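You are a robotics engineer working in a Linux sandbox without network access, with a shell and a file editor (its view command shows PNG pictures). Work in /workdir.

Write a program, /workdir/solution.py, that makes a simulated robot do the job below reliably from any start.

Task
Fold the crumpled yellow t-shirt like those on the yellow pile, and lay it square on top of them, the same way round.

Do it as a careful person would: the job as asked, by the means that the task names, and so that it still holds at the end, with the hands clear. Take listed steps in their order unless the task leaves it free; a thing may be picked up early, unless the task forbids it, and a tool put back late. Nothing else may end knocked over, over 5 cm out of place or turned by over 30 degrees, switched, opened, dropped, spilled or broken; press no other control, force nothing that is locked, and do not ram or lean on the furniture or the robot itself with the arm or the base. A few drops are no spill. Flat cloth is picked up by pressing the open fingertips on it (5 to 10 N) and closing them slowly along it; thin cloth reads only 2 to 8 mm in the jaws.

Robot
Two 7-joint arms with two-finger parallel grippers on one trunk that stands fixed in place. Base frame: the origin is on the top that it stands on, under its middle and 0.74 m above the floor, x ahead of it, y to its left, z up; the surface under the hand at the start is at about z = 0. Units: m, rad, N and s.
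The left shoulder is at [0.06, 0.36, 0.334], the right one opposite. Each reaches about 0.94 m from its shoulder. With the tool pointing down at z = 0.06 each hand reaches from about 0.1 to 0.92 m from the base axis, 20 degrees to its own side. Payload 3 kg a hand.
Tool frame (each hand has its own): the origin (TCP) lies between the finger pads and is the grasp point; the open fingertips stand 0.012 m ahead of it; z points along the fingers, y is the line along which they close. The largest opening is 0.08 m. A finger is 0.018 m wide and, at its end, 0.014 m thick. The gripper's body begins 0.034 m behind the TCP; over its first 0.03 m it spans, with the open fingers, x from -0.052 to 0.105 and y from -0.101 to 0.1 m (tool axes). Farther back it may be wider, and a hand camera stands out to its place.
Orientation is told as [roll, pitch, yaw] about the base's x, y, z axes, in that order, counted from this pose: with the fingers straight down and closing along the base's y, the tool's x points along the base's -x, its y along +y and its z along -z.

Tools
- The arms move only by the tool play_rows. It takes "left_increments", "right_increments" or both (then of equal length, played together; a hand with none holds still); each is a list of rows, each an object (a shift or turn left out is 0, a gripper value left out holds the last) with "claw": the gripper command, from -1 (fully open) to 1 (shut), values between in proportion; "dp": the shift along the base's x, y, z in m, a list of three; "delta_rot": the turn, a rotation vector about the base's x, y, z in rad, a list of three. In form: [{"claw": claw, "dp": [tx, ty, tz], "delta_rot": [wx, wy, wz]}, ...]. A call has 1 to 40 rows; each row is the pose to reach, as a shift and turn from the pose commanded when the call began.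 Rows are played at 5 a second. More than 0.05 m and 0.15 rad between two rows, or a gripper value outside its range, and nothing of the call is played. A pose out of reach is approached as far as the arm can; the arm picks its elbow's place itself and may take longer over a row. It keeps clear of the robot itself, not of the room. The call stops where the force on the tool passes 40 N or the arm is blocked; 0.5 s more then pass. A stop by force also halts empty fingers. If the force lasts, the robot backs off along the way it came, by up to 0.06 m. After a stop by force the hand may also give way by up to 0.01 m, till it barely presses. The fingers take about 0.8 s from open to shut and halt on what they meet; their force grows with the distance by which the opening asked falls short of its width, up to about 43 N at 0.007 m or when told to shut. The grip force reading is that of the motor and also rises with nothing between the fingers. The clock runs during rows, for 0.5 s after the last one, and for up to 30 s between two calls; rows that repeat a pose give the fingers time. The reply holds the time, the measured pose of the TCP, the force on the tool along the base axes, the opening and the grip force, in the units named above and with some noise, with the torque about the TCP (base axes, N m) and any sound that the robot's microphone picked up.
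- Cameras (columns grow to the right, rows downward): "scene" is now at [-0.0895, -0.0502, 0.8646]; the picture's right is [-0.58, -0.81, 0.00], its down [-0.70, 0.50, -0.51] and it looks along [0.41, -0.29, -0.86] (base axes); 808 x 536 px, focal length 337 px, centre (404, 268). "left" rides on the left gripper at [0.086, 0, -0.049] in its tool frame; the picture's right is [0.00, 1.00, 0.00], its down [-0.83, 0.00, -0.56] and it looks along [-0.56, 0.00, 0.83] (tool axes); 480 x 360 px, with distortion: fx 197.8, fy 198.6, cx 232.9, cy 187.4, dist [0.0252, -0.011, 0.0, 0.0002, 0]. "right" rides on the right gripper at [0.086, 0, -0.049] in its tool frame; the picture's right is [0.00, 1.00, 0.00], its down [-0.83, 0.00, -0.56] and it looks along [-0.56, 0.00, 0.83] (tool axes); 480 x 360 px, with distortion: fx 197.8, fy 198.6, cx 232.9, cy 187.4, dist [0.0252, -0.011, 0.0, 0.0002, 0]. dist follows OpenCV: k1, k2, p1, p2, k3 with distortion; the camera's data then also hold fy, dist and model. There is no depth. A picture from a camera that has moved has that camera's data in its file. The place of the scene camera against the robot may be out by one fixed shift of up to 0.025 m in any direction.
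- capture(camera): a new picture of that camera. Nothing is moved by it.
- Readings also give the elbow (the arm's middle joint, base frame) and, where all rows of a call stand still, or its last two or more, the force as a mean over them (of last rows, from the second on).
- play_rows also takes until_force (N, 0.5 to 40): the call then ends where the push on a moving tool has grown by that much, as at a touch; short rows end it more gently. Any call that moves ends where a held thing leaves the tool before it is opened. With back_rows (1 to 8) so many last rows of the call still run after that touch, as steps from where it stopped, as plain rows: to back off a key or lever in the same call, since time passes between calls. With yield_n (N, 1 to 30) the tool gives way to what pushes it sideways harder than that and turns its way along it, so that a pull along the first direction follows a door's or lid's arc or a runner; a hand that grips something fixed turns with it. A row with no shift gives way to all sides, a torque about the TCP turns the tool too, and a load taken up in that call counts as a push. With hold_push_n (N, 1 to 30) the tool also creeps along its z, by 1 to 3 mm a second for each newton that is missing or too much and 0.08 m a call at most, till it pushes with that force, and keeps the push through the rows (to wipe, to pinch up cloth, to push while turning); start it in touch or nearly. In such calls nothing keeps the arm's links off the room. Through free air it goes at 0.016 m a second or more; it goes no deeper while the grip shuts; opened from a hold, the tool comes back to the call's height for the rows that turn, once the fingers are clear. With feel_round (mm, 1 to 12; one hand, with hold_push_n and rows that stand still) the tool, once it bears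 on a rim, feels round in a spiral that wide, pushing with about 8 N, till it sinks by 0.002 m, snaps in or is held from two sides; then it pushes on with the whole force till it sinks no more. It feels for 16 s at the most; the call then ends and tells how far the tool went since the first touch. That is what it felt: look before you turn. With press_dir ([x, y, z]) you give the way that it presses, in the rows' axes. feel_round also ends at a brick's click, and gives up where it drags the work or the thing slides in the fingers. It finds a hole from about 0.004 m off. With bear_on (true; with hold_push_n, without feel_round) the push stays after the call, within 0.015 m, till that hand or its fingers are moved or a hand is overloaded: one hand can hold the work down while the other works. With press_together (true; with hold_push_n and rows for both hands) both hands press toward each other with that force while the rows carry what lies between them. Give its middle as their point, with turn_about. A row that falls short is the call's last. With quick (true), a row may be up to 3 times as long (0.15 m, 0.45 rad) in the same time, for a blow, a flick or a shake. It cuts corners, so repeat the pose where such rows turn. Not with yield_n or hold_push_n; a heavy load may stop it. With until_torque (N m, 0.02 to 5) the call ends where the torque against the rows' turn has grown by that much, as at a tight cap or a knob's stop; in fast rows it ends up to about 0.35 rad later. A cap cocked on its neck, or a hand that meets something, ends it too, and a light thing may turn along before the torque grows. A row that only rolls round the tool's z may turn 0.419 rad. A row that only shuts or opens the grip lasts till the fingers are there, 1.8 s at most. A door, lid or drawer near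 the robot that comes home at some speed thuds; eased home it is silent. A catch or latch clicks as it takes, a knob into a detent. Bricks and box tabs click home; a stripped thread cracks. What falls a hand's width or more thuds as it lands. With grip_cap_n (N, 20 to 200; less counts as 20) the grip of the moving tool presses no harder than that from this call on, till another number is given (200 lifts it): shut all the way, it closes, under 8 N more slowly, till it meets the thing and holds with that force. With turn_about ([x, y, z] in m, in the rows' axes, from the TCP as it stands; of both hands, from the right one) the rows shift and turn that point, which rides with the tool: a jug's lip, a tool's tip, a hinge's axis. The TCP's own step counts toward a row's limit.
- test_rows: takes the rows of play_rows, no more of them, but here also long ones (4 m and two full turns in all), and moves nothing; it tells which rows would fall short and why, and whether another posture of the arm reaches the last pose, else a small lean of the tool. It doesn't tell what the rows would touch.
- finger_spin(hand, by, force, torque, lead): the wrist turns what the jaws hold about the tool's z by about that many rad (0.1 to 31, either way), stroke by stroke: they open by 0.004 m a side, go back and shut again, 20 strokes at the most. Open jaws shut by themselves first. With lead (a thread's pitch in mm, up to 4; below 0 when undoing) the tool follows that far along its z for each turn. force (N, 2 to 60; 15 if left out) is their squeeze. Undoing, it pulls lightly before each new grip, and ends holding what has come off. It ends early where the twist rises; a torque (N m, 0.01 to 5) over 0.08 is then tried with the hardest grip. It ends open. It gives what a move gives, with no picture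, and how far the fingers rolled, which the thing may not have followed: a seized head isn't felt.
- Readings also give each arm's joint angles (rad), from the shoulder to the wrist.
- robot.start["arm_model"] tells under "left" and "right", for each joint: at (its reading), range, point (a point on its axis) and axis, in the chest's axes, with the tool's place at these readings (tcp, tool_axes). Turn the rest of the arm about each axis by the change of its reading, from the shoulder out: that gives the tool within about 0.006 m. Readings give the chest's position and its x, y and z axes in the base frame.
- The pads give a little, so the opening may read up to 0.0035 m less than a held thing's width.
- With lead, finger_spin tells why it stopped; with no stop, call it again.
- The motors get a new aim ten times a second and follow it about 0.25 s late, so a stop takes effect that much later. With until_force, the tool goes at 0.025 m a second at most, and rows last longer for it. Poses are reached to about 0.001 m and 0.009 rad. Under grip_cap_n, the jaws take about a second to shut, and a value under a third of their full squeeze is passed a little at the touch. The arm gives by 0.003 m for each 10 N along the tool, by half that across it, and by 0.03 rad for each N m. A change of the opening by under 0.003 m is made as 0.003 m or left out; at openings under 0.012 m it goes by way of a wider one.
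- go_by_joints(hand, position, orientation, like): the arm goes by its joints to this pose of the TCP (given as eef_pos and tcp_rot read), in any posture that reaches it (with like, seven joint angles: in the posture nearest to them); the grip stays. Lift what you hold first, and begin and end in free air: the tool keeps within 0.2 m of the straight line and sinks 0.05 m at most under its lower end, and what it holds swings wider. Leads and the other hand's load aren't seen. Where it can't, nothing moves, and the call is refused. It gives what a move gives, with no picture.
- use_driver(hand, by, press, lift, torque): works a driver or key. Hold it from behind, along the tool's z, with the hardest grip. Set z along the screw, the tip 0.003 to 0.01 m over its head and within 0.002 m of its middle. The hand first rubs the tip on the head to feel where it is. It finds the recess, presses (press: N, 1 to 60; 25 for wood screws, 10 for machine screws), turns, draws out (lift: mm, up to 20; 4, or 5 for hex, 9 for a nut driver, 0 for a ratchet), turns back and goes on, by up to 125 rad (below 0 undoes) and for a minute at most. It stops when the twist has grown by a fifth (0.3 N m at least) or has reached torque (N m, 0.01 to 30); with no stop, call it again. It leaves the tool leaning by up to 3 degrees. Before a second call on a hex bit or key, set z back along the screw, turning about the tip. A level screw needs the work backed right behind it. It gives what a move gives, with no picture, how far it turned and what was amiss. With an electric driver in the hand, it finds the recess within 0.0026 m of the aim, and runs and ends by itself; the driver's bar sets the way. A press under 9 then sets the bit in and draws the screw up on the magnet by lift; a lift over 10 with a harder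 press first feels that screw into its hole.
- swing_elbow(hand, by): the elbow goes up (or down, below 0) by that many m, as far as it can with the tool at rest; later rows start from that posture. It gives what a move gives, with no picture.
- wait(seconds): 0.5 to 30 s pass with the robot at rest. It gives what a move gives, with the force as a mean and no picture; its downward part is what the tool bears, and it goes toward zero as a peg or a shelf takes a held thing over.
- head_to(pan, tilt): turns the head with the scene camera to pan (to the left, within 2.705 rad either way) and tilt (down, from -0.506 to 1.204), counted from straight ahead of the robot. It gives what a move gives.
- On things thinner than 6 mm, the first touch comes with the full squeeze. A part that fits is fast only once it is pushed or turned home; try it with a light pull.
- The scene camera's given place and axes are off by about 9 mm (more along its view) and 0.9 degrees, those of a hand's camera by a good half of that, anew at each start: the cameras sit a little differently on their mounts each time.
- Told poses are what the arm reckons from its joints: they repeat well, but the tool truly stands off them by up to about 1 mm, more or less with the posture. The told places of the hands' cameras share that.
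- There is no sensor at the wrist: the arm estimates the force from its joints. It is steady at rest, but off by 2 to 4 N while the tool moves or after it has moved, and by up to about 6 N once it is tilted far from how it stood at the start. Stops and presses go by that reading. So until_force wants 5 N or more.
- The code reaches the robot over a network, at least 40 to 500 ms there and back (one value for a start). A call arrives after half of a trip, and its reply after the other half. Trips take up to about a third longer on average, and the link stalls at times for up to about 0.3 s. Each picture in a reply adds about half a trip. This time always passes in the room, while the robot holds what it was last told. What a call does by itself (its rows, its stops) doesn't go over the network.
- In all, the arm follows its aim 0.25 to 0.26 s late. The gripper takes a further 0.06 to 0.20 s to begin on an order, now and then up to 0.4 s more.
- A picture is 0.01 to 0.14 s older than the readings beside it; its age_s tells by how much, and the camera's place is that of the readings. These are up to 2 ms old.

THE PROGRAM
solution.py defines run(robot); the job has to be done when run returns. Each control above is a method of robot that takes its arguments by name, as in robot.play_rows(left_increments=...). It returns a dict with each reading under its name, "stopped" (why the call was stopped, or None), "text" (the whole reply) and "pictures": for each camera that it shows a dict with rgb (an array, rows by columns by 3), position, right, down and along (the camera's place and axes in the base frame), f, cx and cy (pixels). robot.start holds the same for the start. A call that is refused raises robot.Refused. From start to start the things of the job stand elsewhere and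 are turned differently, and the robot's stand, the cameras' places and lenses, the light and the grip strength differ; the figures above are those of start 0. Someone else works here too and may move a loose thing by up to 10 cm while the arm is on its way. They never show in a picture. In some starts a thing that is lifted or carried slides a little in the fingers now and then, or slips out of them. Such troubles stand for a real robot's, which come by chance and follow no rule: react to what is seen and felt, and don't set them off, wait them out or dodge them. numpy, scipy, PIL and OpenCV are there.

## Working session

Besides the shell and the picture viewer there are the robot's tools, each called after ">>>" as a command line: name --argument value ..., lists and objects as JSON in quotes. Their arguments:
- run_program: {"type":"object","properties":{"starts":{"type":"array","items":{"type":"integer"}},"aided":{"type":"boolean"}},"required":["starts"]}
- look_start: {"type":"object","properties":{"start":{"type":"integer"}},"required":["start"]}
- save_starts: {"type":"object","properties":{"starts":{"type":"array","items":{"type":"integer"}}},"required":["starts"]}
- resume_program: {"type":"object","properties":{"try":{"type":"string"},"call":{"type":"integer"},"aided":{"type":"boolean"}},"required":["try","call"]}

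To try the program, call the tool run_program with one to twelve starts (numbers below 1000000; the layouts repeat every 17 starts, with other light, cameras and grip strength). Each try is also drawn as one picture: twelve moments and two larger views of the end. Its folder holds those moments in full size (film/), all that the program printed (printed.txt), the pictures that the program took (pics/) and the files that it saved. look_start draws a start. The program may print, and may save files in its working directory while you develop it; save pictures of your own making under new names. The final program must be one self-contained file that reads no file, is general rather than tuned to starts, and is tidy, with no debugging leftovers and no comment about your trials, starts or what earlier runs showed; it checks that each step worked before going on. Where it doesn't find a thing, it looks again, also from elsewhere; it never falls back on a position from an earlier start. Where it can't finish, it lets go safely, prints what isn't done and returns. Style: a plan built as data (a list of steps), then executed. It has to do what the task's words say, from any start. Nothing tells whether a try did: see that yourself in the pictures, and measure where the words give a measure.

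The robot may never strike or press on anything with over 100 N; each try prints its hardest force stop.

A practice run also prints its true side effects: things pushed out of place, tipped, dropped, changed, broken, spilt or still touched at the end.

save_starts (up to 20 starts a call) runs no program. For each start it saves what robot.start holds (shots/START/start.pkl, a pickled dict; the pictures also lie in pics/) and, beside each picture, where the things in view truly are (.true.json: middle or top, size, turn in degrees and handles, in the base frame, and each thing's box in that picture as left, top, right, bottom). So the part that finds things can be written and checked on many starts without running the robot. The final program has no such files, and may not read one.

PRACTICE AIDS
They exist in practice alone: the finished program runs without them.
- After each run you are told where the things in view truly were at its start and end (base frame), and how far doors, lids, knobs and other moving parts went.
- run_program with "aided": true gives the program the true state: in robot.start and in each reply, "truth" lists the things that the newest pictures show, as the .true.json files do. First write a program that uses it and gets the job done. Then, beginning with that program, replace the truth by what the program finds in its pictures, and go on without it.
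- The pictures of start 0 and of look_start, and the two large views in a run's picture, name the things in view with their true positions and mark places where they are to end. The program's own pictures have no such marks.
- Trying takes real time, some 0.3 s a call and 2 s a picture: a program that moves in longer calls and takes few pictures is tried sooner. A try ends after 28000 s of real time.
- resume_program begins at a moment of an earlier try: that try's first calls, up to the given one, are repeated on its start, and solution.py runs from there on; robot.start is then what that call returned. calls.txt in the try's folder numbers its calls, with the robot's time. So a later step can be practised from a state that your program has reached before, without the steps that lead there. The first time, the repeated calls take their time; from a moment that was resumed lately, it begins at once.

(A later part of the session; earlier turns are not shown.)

View /workdir/runs/085_start46/film.png

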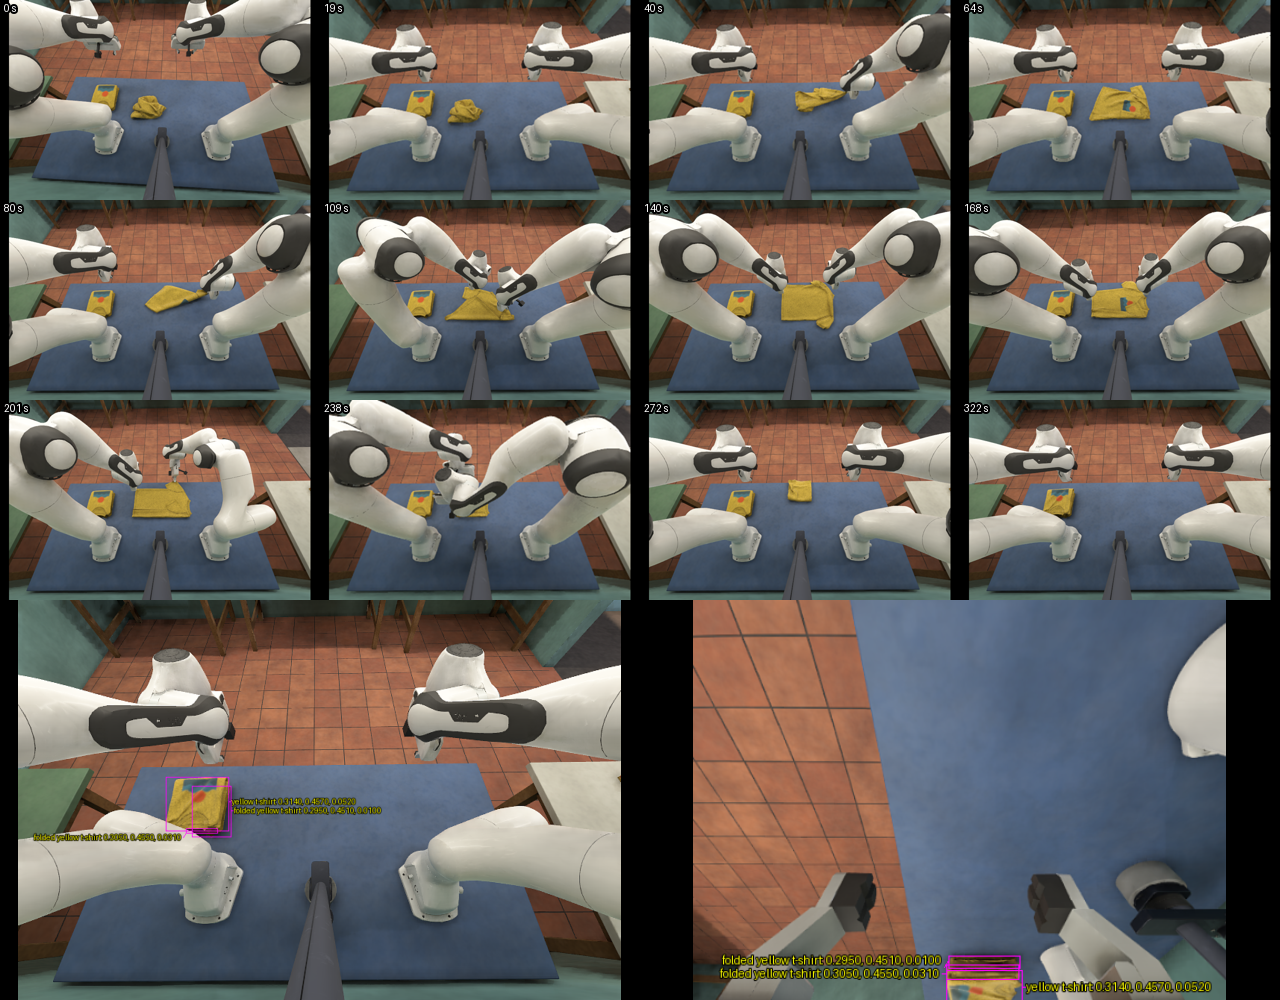

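```bash
cd /workdir && ls runs | tail -60 | tr '\n' ' '; echo; cat build.sh; echo ----; cat tools/t_last.py; echo ----; cat src/dev.py; echo ----; ls tools; ls runs/085_start66 runs/085_start66/pics | head -30
```

```text
046_start41 046_start44 046_start45 046_start68 046_start85 047_start44 048_start68 049_start44 050_start68 051_start44 052_start68 053_start85 054_start44 055_start85 056_start44 057_start85 058_start44 059_start85 060_start44 061_start43 062_start85 063_start44 064_start43 065_start85 066_start44 067_start43 068_start85 069_start44 070_start43 071_start85 072_start44 073_start43 074_start85 075_start44 076_start43 077_start85 078_start44 079_start43 080_start85 081_start44 082_start43 083_start102 083_start47 083_start48 083_start52 083_start54 083_start70 084_start52 085_start119 085_start46 085_start55 085_start56 085_start57 085_start58 085_start59 085_start60 085_start61 085_start62 085_start66 085_start67 
cd /workdir && cat src/motion.py src/vision.py src/shirt.py src/job.py > solution.py
[ "$1" = final ] || cat src/dev.py src/exp.py >> solution.py
----
# t_last.py RUNDIRS: the last left-hand picture that shows the whole print, seen from above (no pickles needed)
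import sys,pickle,glob,re,os; sys.path.insert(0,'/workdir/tools')
from vis import *
for f in ('motion','vision','shirt','job'): exec(open(f'/workdir/src/{f}.py').read())
ims=[]
for r in sys.argv[1:]:
    mp=f'/workdir/runs/{r}/mounts.pkl'
    mount=pickle.load(open(mp,'rb'))['left'] if os.path.exists(mp) else np.zeros(6)
    for f in sorted(glob.glob(f'/workdir/runs/{r}/pics/*_left.png'))[::-1]:
        p=load(f)
        if p['along'][2]>-0.97: continue
        v=View('left',p,mount); top=0.042
        laid,sea=folded_shirt(v,top+LAID_HEIGHT)
        if laid: break
    m=v.map(top+0.006); cloth=blobs(ndimage.binary_fill_holes(m.cloth&paint(laid.corners(0.1))),0.0)[0]; o=outline_of(cloth)
    loc=(o-laid.centre)@np.column_stack([laid.axis,across(laid.axis)]); own=fit_frame(cloth,laid.axis)
    print(r,f[-12:],'extent %.3f x %.3f own %.3f x %.3f stray %.3f out %.3f'%(*np.ptp(loc,axis=0),own.length,own.width,own.outside(o[np.abs(loc[:,1])>.07]).max(),laid.outside(o).max()),laid.centre.round(3),round(math.degrees(heading(laid.axis)),1))
    xs=np.arange(.16,-.16,-.0008); ys=np.arange(.14,-.14,-.0008); G=own.centre+xs[:,None,None]*laid.axis+ys[None,:,None]*across(laid.axis)
    uv=v.pixels(G,top+.006).astype(np.float32); im=cv2.remap(np.ascontiguousarray(v.picture['rgb'][...,::-1]),uv[...,0],uv[...,1],cv2.INTER_CUBIC)
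    for mg,c in((0,(0,160,0)),(.015,(0,0,255))): cv2.rectangle(im,(int((.14-.0945-mg)/.0008),int((.16-.1145-mg)/.0008)),(int((.14+.0945+mg)/.0008),int((.16+.1145+mg)/.0008)),c,1)
    cv2.putText(im,r,(4,14),0,.5,(0,255,255)); ims.append(im)
cv2.imwrite('/workdir/pics/o.png',tile(ims,min(4,len(ims))))
----


# ================================================================ DEVELOPMENT WRAPPER (not part of the final build)
import os, re, pickle, time, traceback, functools
START = int(re.search(r'start(\d+)', os.getcwd()).group(1)) if 'start' in os.getcwd() else -1
np.set_printoptions(precision=4, suppress=True)
def log(*a):
    with open('log.txt', 'a') as f: _print(*a, file=f)
_print = print
def print(*a): _print(*a); log('!!', *a)
class Log:
    def __init__(self, robot):
        self._r = robot; self.start = robot.start; self.Refused = robot.Refused; self.t0 = time.time(); self.n = 0; self.last = 0; self.clock = 0
    def __getattr__(self, name):
        f = getattr(self._r, name)
        def g(**kw):
            try: res = f(**kw)
            except self.Refused as e:
                self.n += 1; log(f'#{self.n} {name} REFUSED {e}'); raise
            self.n += 1
            if name != 'capture': self.last = self.n; self.clock = res.get('clock')
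            s = f"#{self.n} {name} {kw.get('camera','')} real {time.time()-self.t0:.0f} clock {res.get('clock')} {res.get('stopped') or ''}"
            if 'clock' in res:
                for h in HANDS:
                    if name != 'play_rows' or h + '_increments' in kw:
                        s += f"\n      {h[0]} {res[h+'_eef_pos']} {res[h+'_tcp_rot']} F{res[h+'_ft_force']} w{res[h+'_width']} g{res[h+'_gripper_force']}"
                        s += f"\n        q{h[0]} {res[h+'_joint angles']}"
                extra = [l for l in res['text'].split('\n') if not l.startswith(('left', 'right', 'chest', 'clock', 'head'))]
                if extra: s += '\n      ' + str(extra)
            log(s)
            return res
        return g
D = dict(n=0, rgb=None, im=None, step='', first=None)
def _cell(p): return ((np.asarray(p) - MAP_LOW) / CELL)[..., ::-1]
def _save():
    im = D['im'][::-1, ::-1].copy(); c = int(899 - _cell([0, D['y']])[0]); c = int(np.clip(c, 170, 730))
    im = im[20:290, c-170:c+170].copy()
    cv2.putText(im, f"{START}/{D['n']} {D['step']}", (2, 12), 0, .42, (0, 255, 255)); cv2.putText(im, D['text'], (2, 264), 0, .42, (0, 255, 255))
    cv2.imwrite(f"dbg{D['n']:02d}.png", im)
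def draw(rgb, mask=None, y=0.0):
    D['im'] = np.clip(rgb, 0, 255).astype(np.uint8)[..., ::-1].copy(); D['n'] += 1; D['text'] = ''; D['y'] = y
    if mask is not None: D['im'][grow(mask, CELL) & ~mask] = (255, 0, 255)
    _save()
def mark(pts=(), lines=(), text=''):
    for l in lines: cv2.polylines(D['im'], [np.round(_cell(l)).astype(np.int32)], True, (0, 255, 0), 1)
    for p in pts: cv2.circle(D['im'], tuple(int(v) for v in _cell(p)), 2, (0, 0, 255), -1)
    D['text'] += text + ' '; _save()
    if text: log('  >', text)
def after(owner, name):
    def deco(hook):
        f = owner[name] if isinstance(owner, dict) else getattr(owner, name)
        @functools.wraps(f)
        def g(*a, **k):
            r = f(*a, **k); hook(r, *a, **k); return r
        owner.__setitem__(name, g) if isinstance(owner, dict) else setattr(owner, name, g)
    return deco
G = globals()
@after(View, 'map')
def _(r, *a):
    D['rgb'] = r.rgb
    if D['first'] is None: D['first'] = r.rgb
_look = Job.look
def look(self, *a, **k):
    D['first'] = None; r = _look(self, *a, **k); draw(D['first'], r.cloth, float(MAP_XY[r.cloth][:, 1].mean())); return r
Job.look = look
@after(G, 'fit_drape')
def _(r, *a):
    if r[0] is not None: mark(lines=[r[0].on_table(along_outline(CUT, 0.01))], text=f'e{r[1]:.4f}')
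@after(G, 'first_fold')
def _(r, job): mark(text=f'{r[0].round(3)} bow {r[1]:.3f} oh {outline_of(job.sight.cloth)[:, 0].max() - job.edge:.3f}')
@after(Job, 'measure')
def _(r, *a): mark(lines=[r[0].corners()], text=f'{r[0].length:.3f}x{r[0].width:.3f} +{r[1]:.3f} -{r[2]:.3f} {math.degrees(heading(r[0].axis)):.1f}'); log('   centre', r[0].centre)
@after(G, 'calibrate')
def _(r, *a): log('  > agreeing', r[1])
@after(G, 'search_folded_shirt')
def _(r, job, z, places):
    draw(D['rgb'], None, r[1].centre[1]); mark(lines=[(job.pile or r[1]).corners() if job.on_pile else r[1].corners()], text=f'{r[1].centre.round(3)} {math.degrees(heading(r[1].axis)):.1f} sea {math.degrees(heading(r[2])):.1f}')
_pinch = pinch
def pinch(job, poses, *a, **k):
    mark([p.xy for p in poses.values()]); return _pinch(job, poses, *a, **k)
def _wrap(step):
    def action(job):
        D['step'] = step.action.__name__; log(f'== {step.action.__name__} after call {job.robot.last} clock {job.robot.clock}')
        pickle.dump(({k: v for k, v in job.__dict__.items() if k not in ('robot', 'arms', 'sight', 'drape', 'pile', 'frame')},
                     {k: getattr(job, k) and tuple(getattr(job, k)) for k in ('sight', 'pile', 'frame')}, job.drape and job.drape.values, job.edge), open(f'job_{job.robot.last:03d}_{D["step"]}.pkl', 'wb'))
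        if job.mounts: pickle.dump(job.mounts, open('mounts.pkl', 'wb'))
        if D['step'] in STOP_AT: raise SystemExit
        step.action(job)
    return action
def load_job(robot, path):
    job = Job(Log(robot)); plain, tuples, drape, job.arms.table_edge = pickle.load(open('/workdir/runs/' + path, 'rb')); job.__dict__.update(plain)
    for k, c in (('sight', Sight), ('pile', Frame), ('frame', Frame)): setattr(job, k, tuples[k] and c(*tuples[k]))
    job.drape = None if drape is None else Drape(drape); draw(np.zeros(MAP_SHAPE + (3,)))
    return job
def wrapped(plan, first=None):
    w = {s.action: _wrap(s) for s in plan}; steps = [Step(s.name, w[s.action], [w[f] for f in s.fallbacks]) for s in plan]
    if first: steps.insert(0, Step('jump', lambda job: require(False, 'jump'), [w[G[first]]]))
    return steps
RESUME, STOP_AT, PATIENCE, FIRST = None, (), 4, None
def run(robot):
    try:
        if RESUME:
            job = load_job(robot, RESUME); first = FIRST or re.search(r'job_\d+_(\w+)\.pkl', RESUME).group(1); pd = G['put_down']
            G['put_down'] = lambda job: G.__setitem__('put_down', pd)
        else: job, first = Job(Log(robot)), None
        undone = execute(job, wrapped(PLAN, first), PATIENCE) + execute(job, wrapped(WIND_UP), 3)
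        print('undone', undone)
    except SystemExit: pass
    except Exception: log(traceback.format_exc()); raise
def probe(job, label):
    arms = job.arms; part, arms.queue = arms.queue[:40], []; arms.goal = dict(arms.aim)
    rows = {h + '_increments': r for h in HANDS for r in [arms.rows_for(h, part)] if r}
    try: t = job.robot._r.test_rows(**rows)['text']
    except Exception as e: t = 'REFUSED ' + str(e)
    log('PROBE', label, len(part), t.replace('\n', ' | ')[:420]); return t
----
bundles.py
dbg.py
dry.py
fake.py
hem.py
hem2.py
hemcmp.sh
kin.py
lg.sh
qdata.py
show.py
snaps.py
states.py
t_cal.py
t_cmp.py
t_cut.py
t_end.py
t_fit.py
t_grip.py
t_last.py
t_new.py
t_pile.py
t_search.py
t_states.py
t_sun.py
vis.py
widths.py
zoom.py
runs/085_start66:
calls.txt
film
film.png
pics
printed.txt
solution.py

runs/085_start66/pics:
000_left.json
000_left.png
000_right.json
000_right.png
000_scene.json
000_scene.png
003_left.json
003_left.png
004_right.json
004_right.png
007_scene.json
007_scene.png
008_left.json
008_left.png
009_right.json
009_right.png
011_left.json
011_left.png
014_left.json
014_left.png
017_scene.json
```

```bash
cd /workdir && for d in runs/07[5-9]_* runs/08[0-4]_*; do echo "$d: $(grep -c . $d/printed.txt) lines; push=$(grep -ci 'push' $d/printed.txt); $(tail -1 $d/printed.txt | cut -c1-100)"; done; ls *.md *.txt 2>/dev/null
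```

```text
runs/075_start44: 1 lines; push=0; Couldn't jump: jump
runs/076_start43: 1 lines; push=0; Couldn't jump: jump
runs/077_start85: 1 lines; push=0; Couldn't jump: jump
runs/078_start44: 1 lines; push=0; Couldn't jump: jump
runs/079_start43: 1 lines; push=0; Couldn't jump: jump
runs/080_start85: 1 lines; push=0; Couldn't jump: jump
runs/081_start44: 1 lines; push=0; Couldn't jump: jump
runs/082_start43: 1 lines; push=0; Couldn't jump: jump
runs/083_start102: 1 lines; push=0; undone []
runs/083_start47: 4 lines; push=0; undone []
runs/083_start48: 3 lines; push=0; undone []
runs/083_start52: 1 lines; push=0; undone []
runs/083_start54: 2 lines; push=0; undone []
runs/083_start70: 2 lines; push=0; undone []
runs/084_start52: 4 lines; push=0; Couldn't open the shirt out: the shoulders don't come free
```

```bash
cd /workdir && for d in runs/0[4-8]*; do if [ -f $d/log.txt ] && grep -q "== return_pile" $d/log.txt; then n=$(sed -n '/== return_pile/,$p' $d/log.txt | grep -c play_rows); [ $n -gt 1 ] && echo "$d $n"; fi; done; for r in 083_start52 083_start102 083_start70 084_start52; do echo "=== $r"; cat runs/$r/printed.txt; sed -n '/== check_pile/,$p' runs/$r/log.txt | grep -v "^        q\|^      " | tail -30; done
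```

```text
runs/044_start34 5
runs/044_start36 4
runs/044_start49 4
runs/045_start50 4
runs/045_start51 59
runs/045_start53 4
runs/046_start68 4
runs/046_start85 4
runs/059_start85 5
runs/062_start85 5
runs/068_start85 5
runs/083_start102 4
runs/083_start70 4
=== 083_start52
undone []
== check_pile after call 116 clock 282.5
#117 play_rows  real 1162 clock 284.9 
#118 capture left real 1162 clock None 
  > [0.315 0.351] 4.0 sea 2.0
== return_pile after call 117 clock 284.9
== clear_hands after call 117 clock 284.9
#119 play_rows  real 1164 clock 287.8 
!! undone []
=== 083_start102
undone []
== check_pile after call 126 clock 290.7
#127 play_rows  real 1178 clock 292.7 
#128 capture left real 1179 clock None 
  > [0.273 0.368] 2.4 sea 7.9
== return_pile after call 127 clock 292.7
#129 wait  real 1180 clock 294.1 
#130 capture left real 1181 clock None 
  > [0.275 0.368] 2.3 sea 7.8
#131 play_rows  real 1184 clock 298.1 
#132 play_rows  real 1260 clock 306.1 
#133 play_rows  real 1268 clock 309.8 
#134 capture left real 1269 clock None 
  > [0.274 0.2  ] 2.8 sea 8.3
== clear_hands after call 133 clock 309.8
#135 play_rows  real 1272 clock 312.3 
#136 go_by_joints  real 1273 clock 313.5 
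!! undone []
=== 083_start70
Couldn't check the pile: a part of the shirt sticks out
undone []
#121 play_rows  real 1279 clock 322.6 
#122 capture left real 1280 clock None 
  > [0.31  0.502] 5.3 sea 6.9
!! Couldn't check the pile: a part of the shirt sticks out
#123 play_rows  real 1281 clock 324.4 
#124 wait  real 1282 clock 325.6 
#125 play_rows  real 1284 clock 328.0 
#126 go_by_joints  real 1285 clock 329.5 
#127 go_by_joints  real 1287 clock 330.9 
== smooth_collar after call 127 clock 330.9
#128 play_rows  real 1291 clock 334.2 
#129 play_rows  real 1302 clock 336.4 
#130 play_rows  real 1307 clock 338.3 
#131 play_rows  real 1318 clock 340.4 
== check_pile after call 131 clock 340.4
#132 play_rows  real 1320 clock 342.6 
#133 capture left real 1321 clock None 
  > [0.31  0.502] 5.3 sea 6.8
== return_pile after call 132 clock 342.6
#134 wait  real 1322 clock 344.2 
#135 capture left real 1323 clock None 
  > [0.31  0.502] 5.2 sea 7.2
#136 play_rows  real 1326 clock 348.5 
#137 play_rows  real 1366 clock 354.0 
#138 play_rows  real 1370 clock 357.9 
#139 capture left real 1371 clock None 
  > [0.311 0.608] 1.2 sea 3.9
== clear_hands after call 138 clock 357.9
#140 play_rows  real 1373 clock 360.5 
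!! undone []
=== 084_start52
Couldn't jump: jump
Couldn't lay the shirt on the pile: the shirt couldn't be laid down
Couldn't check the folded shirt: the shirt has come unfolded
Couldn't open the shirt out: the shoulders don't come free
```

```bash
cd /workdir && python3 tools/t_last.py 083_start102 083_start47 083_start48 083_start52 083_start54 083_start70 084_start52 085_start119 085_start66 085_start67 085_start46 085_start60; diff <(sed -n '/^def push_pile/,/^def make_room/p' runs/083_start52/solution.py) <(sed -n '/^def push_pile/,/^def make_room/p' solution.py); diff <(sed -n '/^def return_pile/,/^# ---/p' runs/083_start52/solution.py) <(sed -n '/^def return_pile/,/^# ---/p' solution.py)
```

```text
083_start102 158_left.png extent 0.225 x 0.191 own 0.217 x 0.187 stray 0.003 out 0.005 [0.274 0.2  ] 2.8
083_start47 343_left.png extent 0.217 x 0.194 own 0.209 x 0.187 stray 0.006 out 0.006 [0.305 0.356] 1.5
083_start48 278_left.png extent 0.227 x 0.205 own 0.215 x 0.202 stray 0.002 out 0.009 [0.309 0.45 ] 3.6
083_start52 136_left.png extent 0.226 x 0.198 own 0.213 x 0.192 stray 0.005 out 0.010 [0.315 0.351] 4.0
083_start54 249_left.png extent 0.221 x 0.199 own 0.212 x 0.193 stray 0.003 out 0.007 [0.314 0.505] 1.9
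083_start70 163_left.png extent 0.222 x 0.202 own 0.211 x 0.199 stray 0.002 out 0.015 [0.311 0.608] 1.2
084_start52 163_left.png extent 0.208 x 0.175 own 0.201 x 0.172 stray 0.002 out -0.005 [0.304 0.352] 1.1
085_start119 156_left.png extent 0.233 x 0.204 own 0.218 x 0.194 stray 0.009 out 0.008 [0.275 0.2  ] 4.0
085_start66 160_left.png extent 0.220 x 0.197 own 0.208 x 0.193 stray 0.002 out 0.005 [0.314 0.559] 1.4
085_start67 153_left.png extent 0.221 x 0.203 own 0.206 x 0.198 stray 0.003 out 0.013 [0.306 0.648] -0.6
085_start46 138_left.png extent 0.227 x 0.202 own 0.212 x 0.200 stray 0.001 out 0.010 [0.293 0.452] 2.7
085_start60 137_left.png extent 0.229 x 0.206 own 0.216 x 0.200 stray 0.004 out 0.018 [0.308 0.339] 4.8
```

View /workdir/pics/o.png

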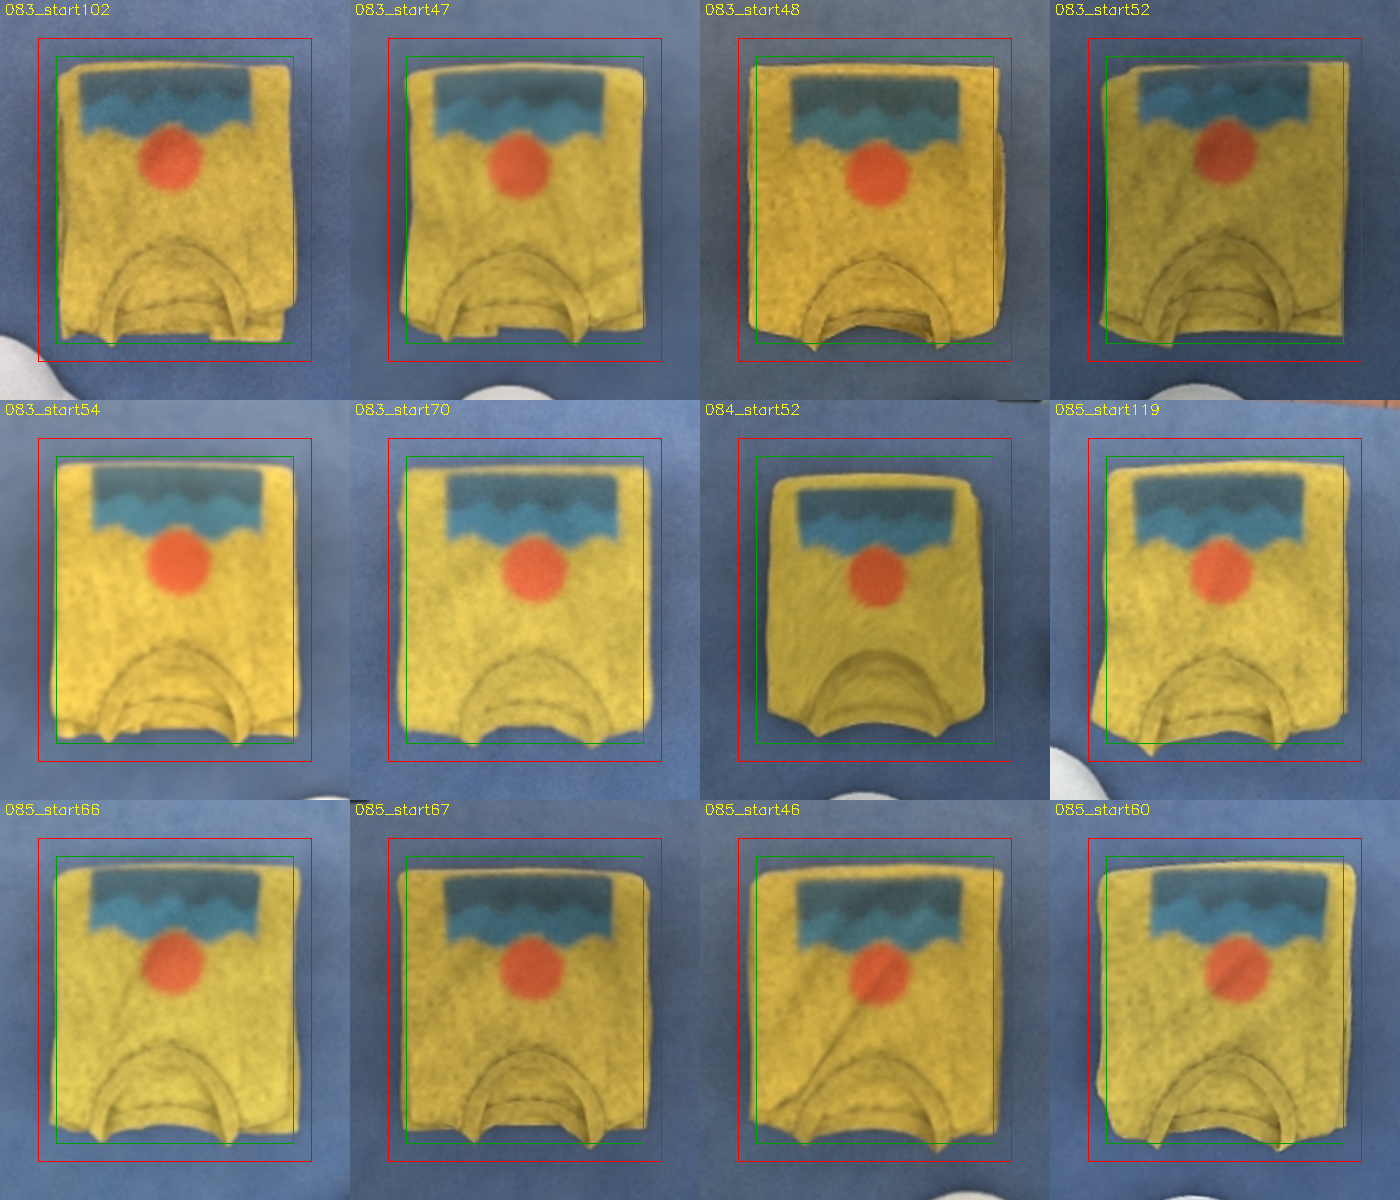

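```bash
cd /workdir && for r in 044_start34 044_start36 044_start49 045_start50 045_start51 045_start53 046_start68 046_start85 059_start85 062_start85 068_start85; do echo "=== $r"; sed -n '/== return_pile/,$p' runs/$r/log.txt | grep  "  > \|!!\|force\|block" | cut -c1-160 | head -8; done; diff <(sed -n '/^def push_pile/,/^def make_room/p' runs/045_start51/solution.py) <(sed -n '/^def push_pile/,/^def make_room/p' solution.py)
```

```text
=== 044_start34
  > [0.273 0.37 ] 4.1 sea 5.5
  > [0.264 0.201] 1.7 sea 2.4
!! undone ['fold in the first side', 'fold in the second side', 'check the side folds', 'give the hands room along the strip', 'fold the hem up to the shoulders
=== 044_start36
  > [0.324 0.499] 2.9 sea 3.5
  > [0.307 0.603] 4.2 sea 4.8
!! undone []
=== 044_start49
  > [0.322 0.503] 1.5 sea 3.8
  > [0.307 0.554] 4.3 sea 6.8
!! undone []
=== 045_start50
  > [0.308 0.505] 4.2 sea 11.1
  > [0.3  0.66] 2.3 sea 8.4
!! undone []
=== 045_start51
  > [0.275 0.369] 3.5 sea 7.0
  > [0.262 0.184] -2.2 sea 3.0
  > [0.263 0.184] -2.2 sea 3.3
  > [0.263 0.185] -2.3 sea 2.5
  > [0.263 0.185] -2.2 sea 2.9
!! Couldn't put the pile back in its place: the pile doesn't go where it is pushed
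  > [0.261 0.185] -1.9 sea 3.3
  > [0.262 0.184] -1.9 sea 3.1
=== 045_start53
  > [0.313 0.508] 3.7 sea 6.5
  > [0.307 0.613] 3.3 sea 6.3
!! undone []
=== 046_start68
  > [0.28  0.364] 3.0 sea 9.6
  > [0.275 0.198] 2.6 sea 9.7
!! undone []
=== 046_start85
  > [0.277 0.36 ] 1.7 sea 4.4
  > [0.276 0.189] 1.7 sea 4.8
!! undone []
=== 059_start85
  > [0.273 0.368] 3.5 sea 4.7
  > [0.273 0.199] 4.5 sea 5.6
!! undone ['fold the hem up to the shoulders', 'check the folded shirt', "slide it to the table's edge", 'bring the pile within reach of both hands', 'lay the s
=== 062_start85
  > [0.273 0.368] 3.5 sea 4.8
  > [0.275 0.198] 3.4 sea 5.5
!! undone ['fold the hem up to the shoulders', 'check the folded shirt', "slide it to the table's edge", 'bring the pile within reach of both hands', 'lay the s
=== 068_start85
  > [0.273 0.368] 3.5 sea 4.8
  > [0.272 0.199] 3.4 sea 5.0
!! undone ['fold the hem up to the shoulders', 'check the folded shirt', "slide it to the table's edge", 'bring the pile within reach of both hands', 'lay the s
1,2c1,2
< def push_pile(job, goal, tolerance=0.025):
<     """Slides the pile along the table with a fingertip on its side, looking at it again after each push."""
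---
> def push_pile(job, goal):
>     """Slides the pile along the table with a fingertip on its lowest shirt, looking at it again after each push."""
6c6
<         if abs(shift[1]) < tolerance:
---
>         if abs(shift[1]) < 0.022:
12c12
<         start = Pose(touch, 0.0175, -way[1] * math.pi / 2, 0.5 * way)
---
>         start = Pose(touch, 0.0175, -way[1] * math.pi / 2, 0.6 * way)
16c16
<             if not arms.to({hand: start.shifted(shift)}, speed=0.025).play():
---
>             if not arms.to({hand: start.shifted(shift)}, speed=0.025, least_reach=0.225).play():
```

```bash
cd /workdir && python3 tools/t_last.py 044_start36 044_start49 045_start50 045_start51 045_start53 046_start68 046_start85 044_start34; sed -n '/== check_pile/,$p' runs/045_start51/log.txt | grep -v "^        q" | cut -c1-170 | head -50; cat tools/t_end.py
```

```text
044_start36 305_left.png extent 0.223 x 0.212 own 0.218 x 0.206 stray 0.004 out 0.015 [0.307 0.603] 4.2
044_start49 150_left.png extent 0.220 x 0.198 own 0.215 x 0.195 stray 0.002 out 0.008 [0.307 0.554] 4.3
045_start50 148_left.png extent 0.233 x 0.207 own 0.224 x 0.200 stray 0.005 out 0.011 [0.3  0.66] 2.3
045_start51 414_left.png extent 0.237 x 0.209 own 0.227 x 0.200 stray 0.005 out 0.013 [0.263 0.185] -2.0
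045_start53 150_left.png extent 0.225 x 0.201 own 0.215 x 0.197 stray 0.005 out 0.010 [0.307 0.613] 3.3
046_start68 192_left.png extent 0.223 x 0.210 own 0.213 x 0.196 stray 0.010 out 0.020 [0.275 0.198] 2.6
046_start85 259_left.png extent 0.229 x 0.198 own 0.222 x 0.195 stray 0.002 out 0.009 [0.276 0.189] 1.7
044_start34 289_left.png extent 0.274 x 0.295 own 0.234 x 0.287 stray 0.032 out 0.102 [0.265 0.201] 1.6
== check_pile after call 298 clock 792.7
#299 play_rows  real 3312 clock 794.8 
      l [0.3727, 0.3691, 0.2998] [-0.005, 0.551, -0.009] F[-3.4, -1.4, 1.4] w0.08 g0.0
      ['stops so far: 9, the hardest at 40 N']
#300 capture left real 3314 clock None 
  > [0.276 0.368] 3.7 sea 7.3
== return_pile after call 299 clock 794.8
#301 wait  real 3320 clock 796.4 
      l [0.3727, 0.3691, 0.2998] [-0.005, 0.551, -0.009] F[-3.3, -1.3, 1.4] w0.08 g0.1
      r [0.3997, -0.3004, 0.2594] [0.004, -0.002, 1.572] F[-0.2, 0.4, 0.2] w0.0704 g0.0
      ['stops so far: 9, the hardest at 40 N']
#302 capture left real 3321 clock None 
  > [0.275 0.369] 3.5 sea 7.0
#303 play_rows  real 3338 clock 800.6 
      l [0.2868, 0.4894, 0.0168] [0.0, 0.501, 1.567] F[-2.2, 0.2, -0.3] w0.0 g30.4
      ['stops so far: 9, the hardest at 40 N']
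#304 play_rows  real 3388 clock 808.9 
      l [0.2656, 0.3076, 0.0342] [0.469, 0.485, 1.687] F[-2.4, -0.3, 3.6] w0.0 g30.2
      ['stops so far: 9, the hardest at 40 N']
#305 play_rows  real 3392 clock 812.5 
      l [0.3536, 0.2023, 0.2998] [0.0, 0.552, -0.002] F[-3.4, -0.7, 2.2] w0.0797 g0.1
      ['stops so far: 9, the hardest at 40 N']
#306 capture left real 3393 clock None 
  > [0.262 0.184] -2.2 sea 3.0
#307 play_rows  real 3395 clock 816.7 
      l [0.3089, 0.0639, 0.0171] [-0.002, 0.499, -1.574] F[-0.5, -0.4, 1.3] w0.0 g27.8
      ['stops so far: 9, the hardest at 40 N']
#308 play_rows  real 3400 clock 819.0 
      l [0.3002, 0.0976, 0.0167] [-0.002, 0.499, -1.574] F[-0.9, 0.0, 0.7] w0.0 g27.3
      ['stops so far: 9, the hardest at 40 N']
#309 play_rows  real 3406 clock 822.6 
      l [0.353, 0.2029, 0.3] [-0.002, 0.548, -0.003] F[-3.8, -2.5, 0.4] w0.08 g0.0
      ['stops so far: 9, the hardest at 40 N']
#310 capture left real 3407 clock None 
  > [0.263 0.184] -2.2 sea 3.3
#311 play_rows  real 3409 clock 826.8 
      l [0.3101, 0.0637, 0.017] [-0.002, 0.503, -1.573] F[0.2, 0.2, -0.4] w0.0 g29.9
      ['stops so far: 9, the hardest at 40 N']
#312 play_rows  real 3413 clock 829.1 
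      l [0.301, 0.0977, 0.0168] [-0.002, 0.503, -1.573] F[-1.4, 0.5, 0.0] w0.0 g30.1
      ['stops so far: 9, the hardest at 40 N']
#313 play_rows  real 3419 clock 832.8 
      l [0.354, 0.2024, 0.3002] [-0.005, 0.553, -0.007] F[-1.9, -1.7, 1.0] w0.0797 g0.1
      ['stops so far: 9, the hardest at 40 N']
#314 capture left real 3420 clock None 
  > [0.263 0.185] -2.3 sea 2.5
#315 play_rows  real 3422 clock 836.9 
      l [0.3097, 0.0648, 0.0169] [-0.005, 0.501, -1.58] F[-0.5, 0.2, 1.1] w0.0 g27.3
      ['stops so far: 9, the hardest at 40 N']
#316 play_rows  real 3426 clock 839.0 
import sys,pickle,glob,re; sys.path.insert(0,'/workdir/tools')
from vis import *
for f in ('motion','vision','shirt','job'): exec(open(f'/workdir/src/{f}.py').read())
ims=[]
for r in sys.argv[1:]:
    for pk in sorted(glob.glob(f'/workdir/runs/{r}/job_*_check_pile.pkl')):
        plain,t,_,_=pickle.load(open(pk,'rb')); pile=Frame(*t['pile']); n=int(re.search(r'job_(\d+)',pk).group(1))
        log=open(f'/workdir/runs/{r}/log.txt').read(); k=log[:log.index(f'== check_pile after call {n} ')].count('capture left')
        f=sorted(glob.glob(f'/workdir/runs/{r}/pics/*_left.png')); f=f[len(f)-log.count('capture left')+k]
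        v=View('left',load(f),plain['mounts']['left']); top=plain['pile_top']
        laid,sea=folded_shirt(v,top+LAID_HEIGHT); m=v.map(top+0.006)
        cloth=blobs(ndimage.binary_fill_holes(m.cloth&paint(pile.corners(0.1))),0.0)[0]; o=outline_of(cloth)
        loc=(o-pile.centre)@np.column_stack([pile.axis,across(pile.axis)]); own=fit_frame(cloth,pile.axis)
        sm=blobs(m.sea&cloth,0.002)[0]; fold=[edge_near(sm,laid.point(0.09,a),pile.axis) for a in (.05,-.05)]; sh=((pile.point(FOLDED_LENGTH/2)-fold)@pile.axis).round(3)
        print(r,'short',sh,'beyond pile: near %.3f far %.3f right %.3f left %.3f'%(-loc[:,0].min()-.1145,loc[:,0].max()-.1145,-loc[:,1].min()-.0945,loc[:,1].max()-.0945),
              'own %.3f x %.3f stray %.3f'%(own.length,own.width,own.outside(o[np.abs((o-laid.centre)@across(pile.axis))>.07]).max()), 'print',laid and (laid.centre-pile.centre).round(3), laid and round(math.degrees(heading(sea)-heading(plain['pile_print'])),1))
        xs=np.arange(.16,-.16,-.0008); ys=np.arange(.14,-.14,-.0008); G=pile.centre+xs[:,None,None]*pile.axis+ys[None,:,None]*across(pile.axis)
        uv=v.pixels(G,top+.006).astype(np.float32); im=cv2.remap(np.ascontiguousarray(v.picture['rgb'][...,::-1]),uv[...,0],uv[...,1],cv2.INTER_CUBIC)
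        for mg,c in((0,(0,160,0)),(.015,(0,0,255))): cv2.rectangle(im,(int((.14-.0945-mg)/.0008),int((.16-.1145-mg)/.0008)),(int((.14+.0945+mg)/.0008),int((.16+.1145+mg)/.0008)),c,1)
        cv2.putText(im,f'{r} #{n}',(4,14),0,.5,(0,255,255)); ims.append(im)
cv2.imwrite('/workdir/pics/o.png',tile(ims,min(5,len(ims))))
```

View /workdir/pics/o.png

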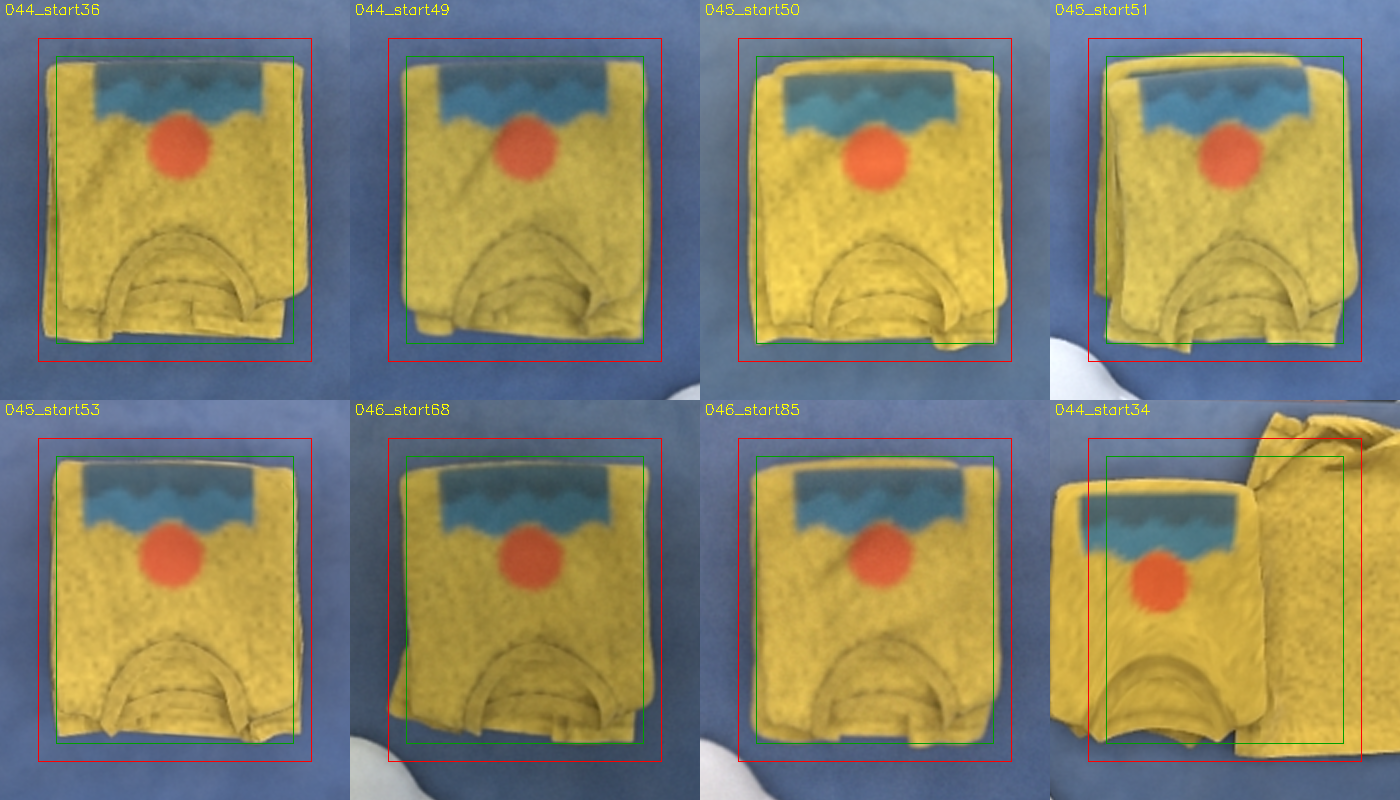

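```bash
cd /workdir && head -12 runs/085_start62/calls.txt | cut -c1-250; echo ...; for d in runs/085_*; do echo "== $d"; grep -n -i "stop\|force" $d/calls.txt | grep -vi "until_force" | cut -c1-220 | head -6; cat $d/printed.txt; done
```

```text
1 1.3 s head_to
2 3.3 s play_rows
3 3.5 s capture
4 3.9 s capture
5 6.8 s play_rows
6 7.0 s capture
7 7.4 s capture
8 7.8 s capture
9 11.7 s play_rows
10 12.0 s capture
11 13.7 s play_rows
12 14.0 s capture
...
== runs/085_start119
The shirt lies folded on the pile.
== runs/085_start46
The shirt lies folded on the pile.
== runs/085_start55
Couldn't fold in the first side: the shirt doesn't lie flat
Couldn't open the shirt out: the shoulders don't come free
Couldn't open the shirt out: the shoulders don't come free
The shirt lies folded on the pile.
== runs/085_start56
The shirt lies folded on the pile.
== runs/085_start57
Couldn't check the pile: the shirt doesn't lie square on the pile
Couldn't check the pile: the shirt doesn't lie square on the pile
The shirt lies folded on the pile.
== runs/085_start58
The shirt lies folded on the pile.
== runs/085_start59
The shirt lies folded on the pile.
== runs/085_start60
The shirt lies folded on the pile.
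== runs/085_start61
Couldn't fold in the first side: the first fold doesn't come out straight
Couldn't slide it to the table's edge: the folded shirt is the wrong size
Couldn't check the folded shirt: the folded shirt is the wrong size
The shirt lies folded on the pile.
== runs/085_start62
Couldn't fold in the first side: stopped in row 1 (right hand): the force on the tool passed its limit at 40 N (the readings are from after the stop); the commanded pose is now the measured one
The shirt lies folded on the pile.
== runs/085_start66
Couldn't open the shirt out: stopped in row 3 (right hand): the held thing left the tool; the commanded pose is now the measured one
The shirt lies folded on the pile.
== runs/085_start67
The shirt lies folded on the pile.
```

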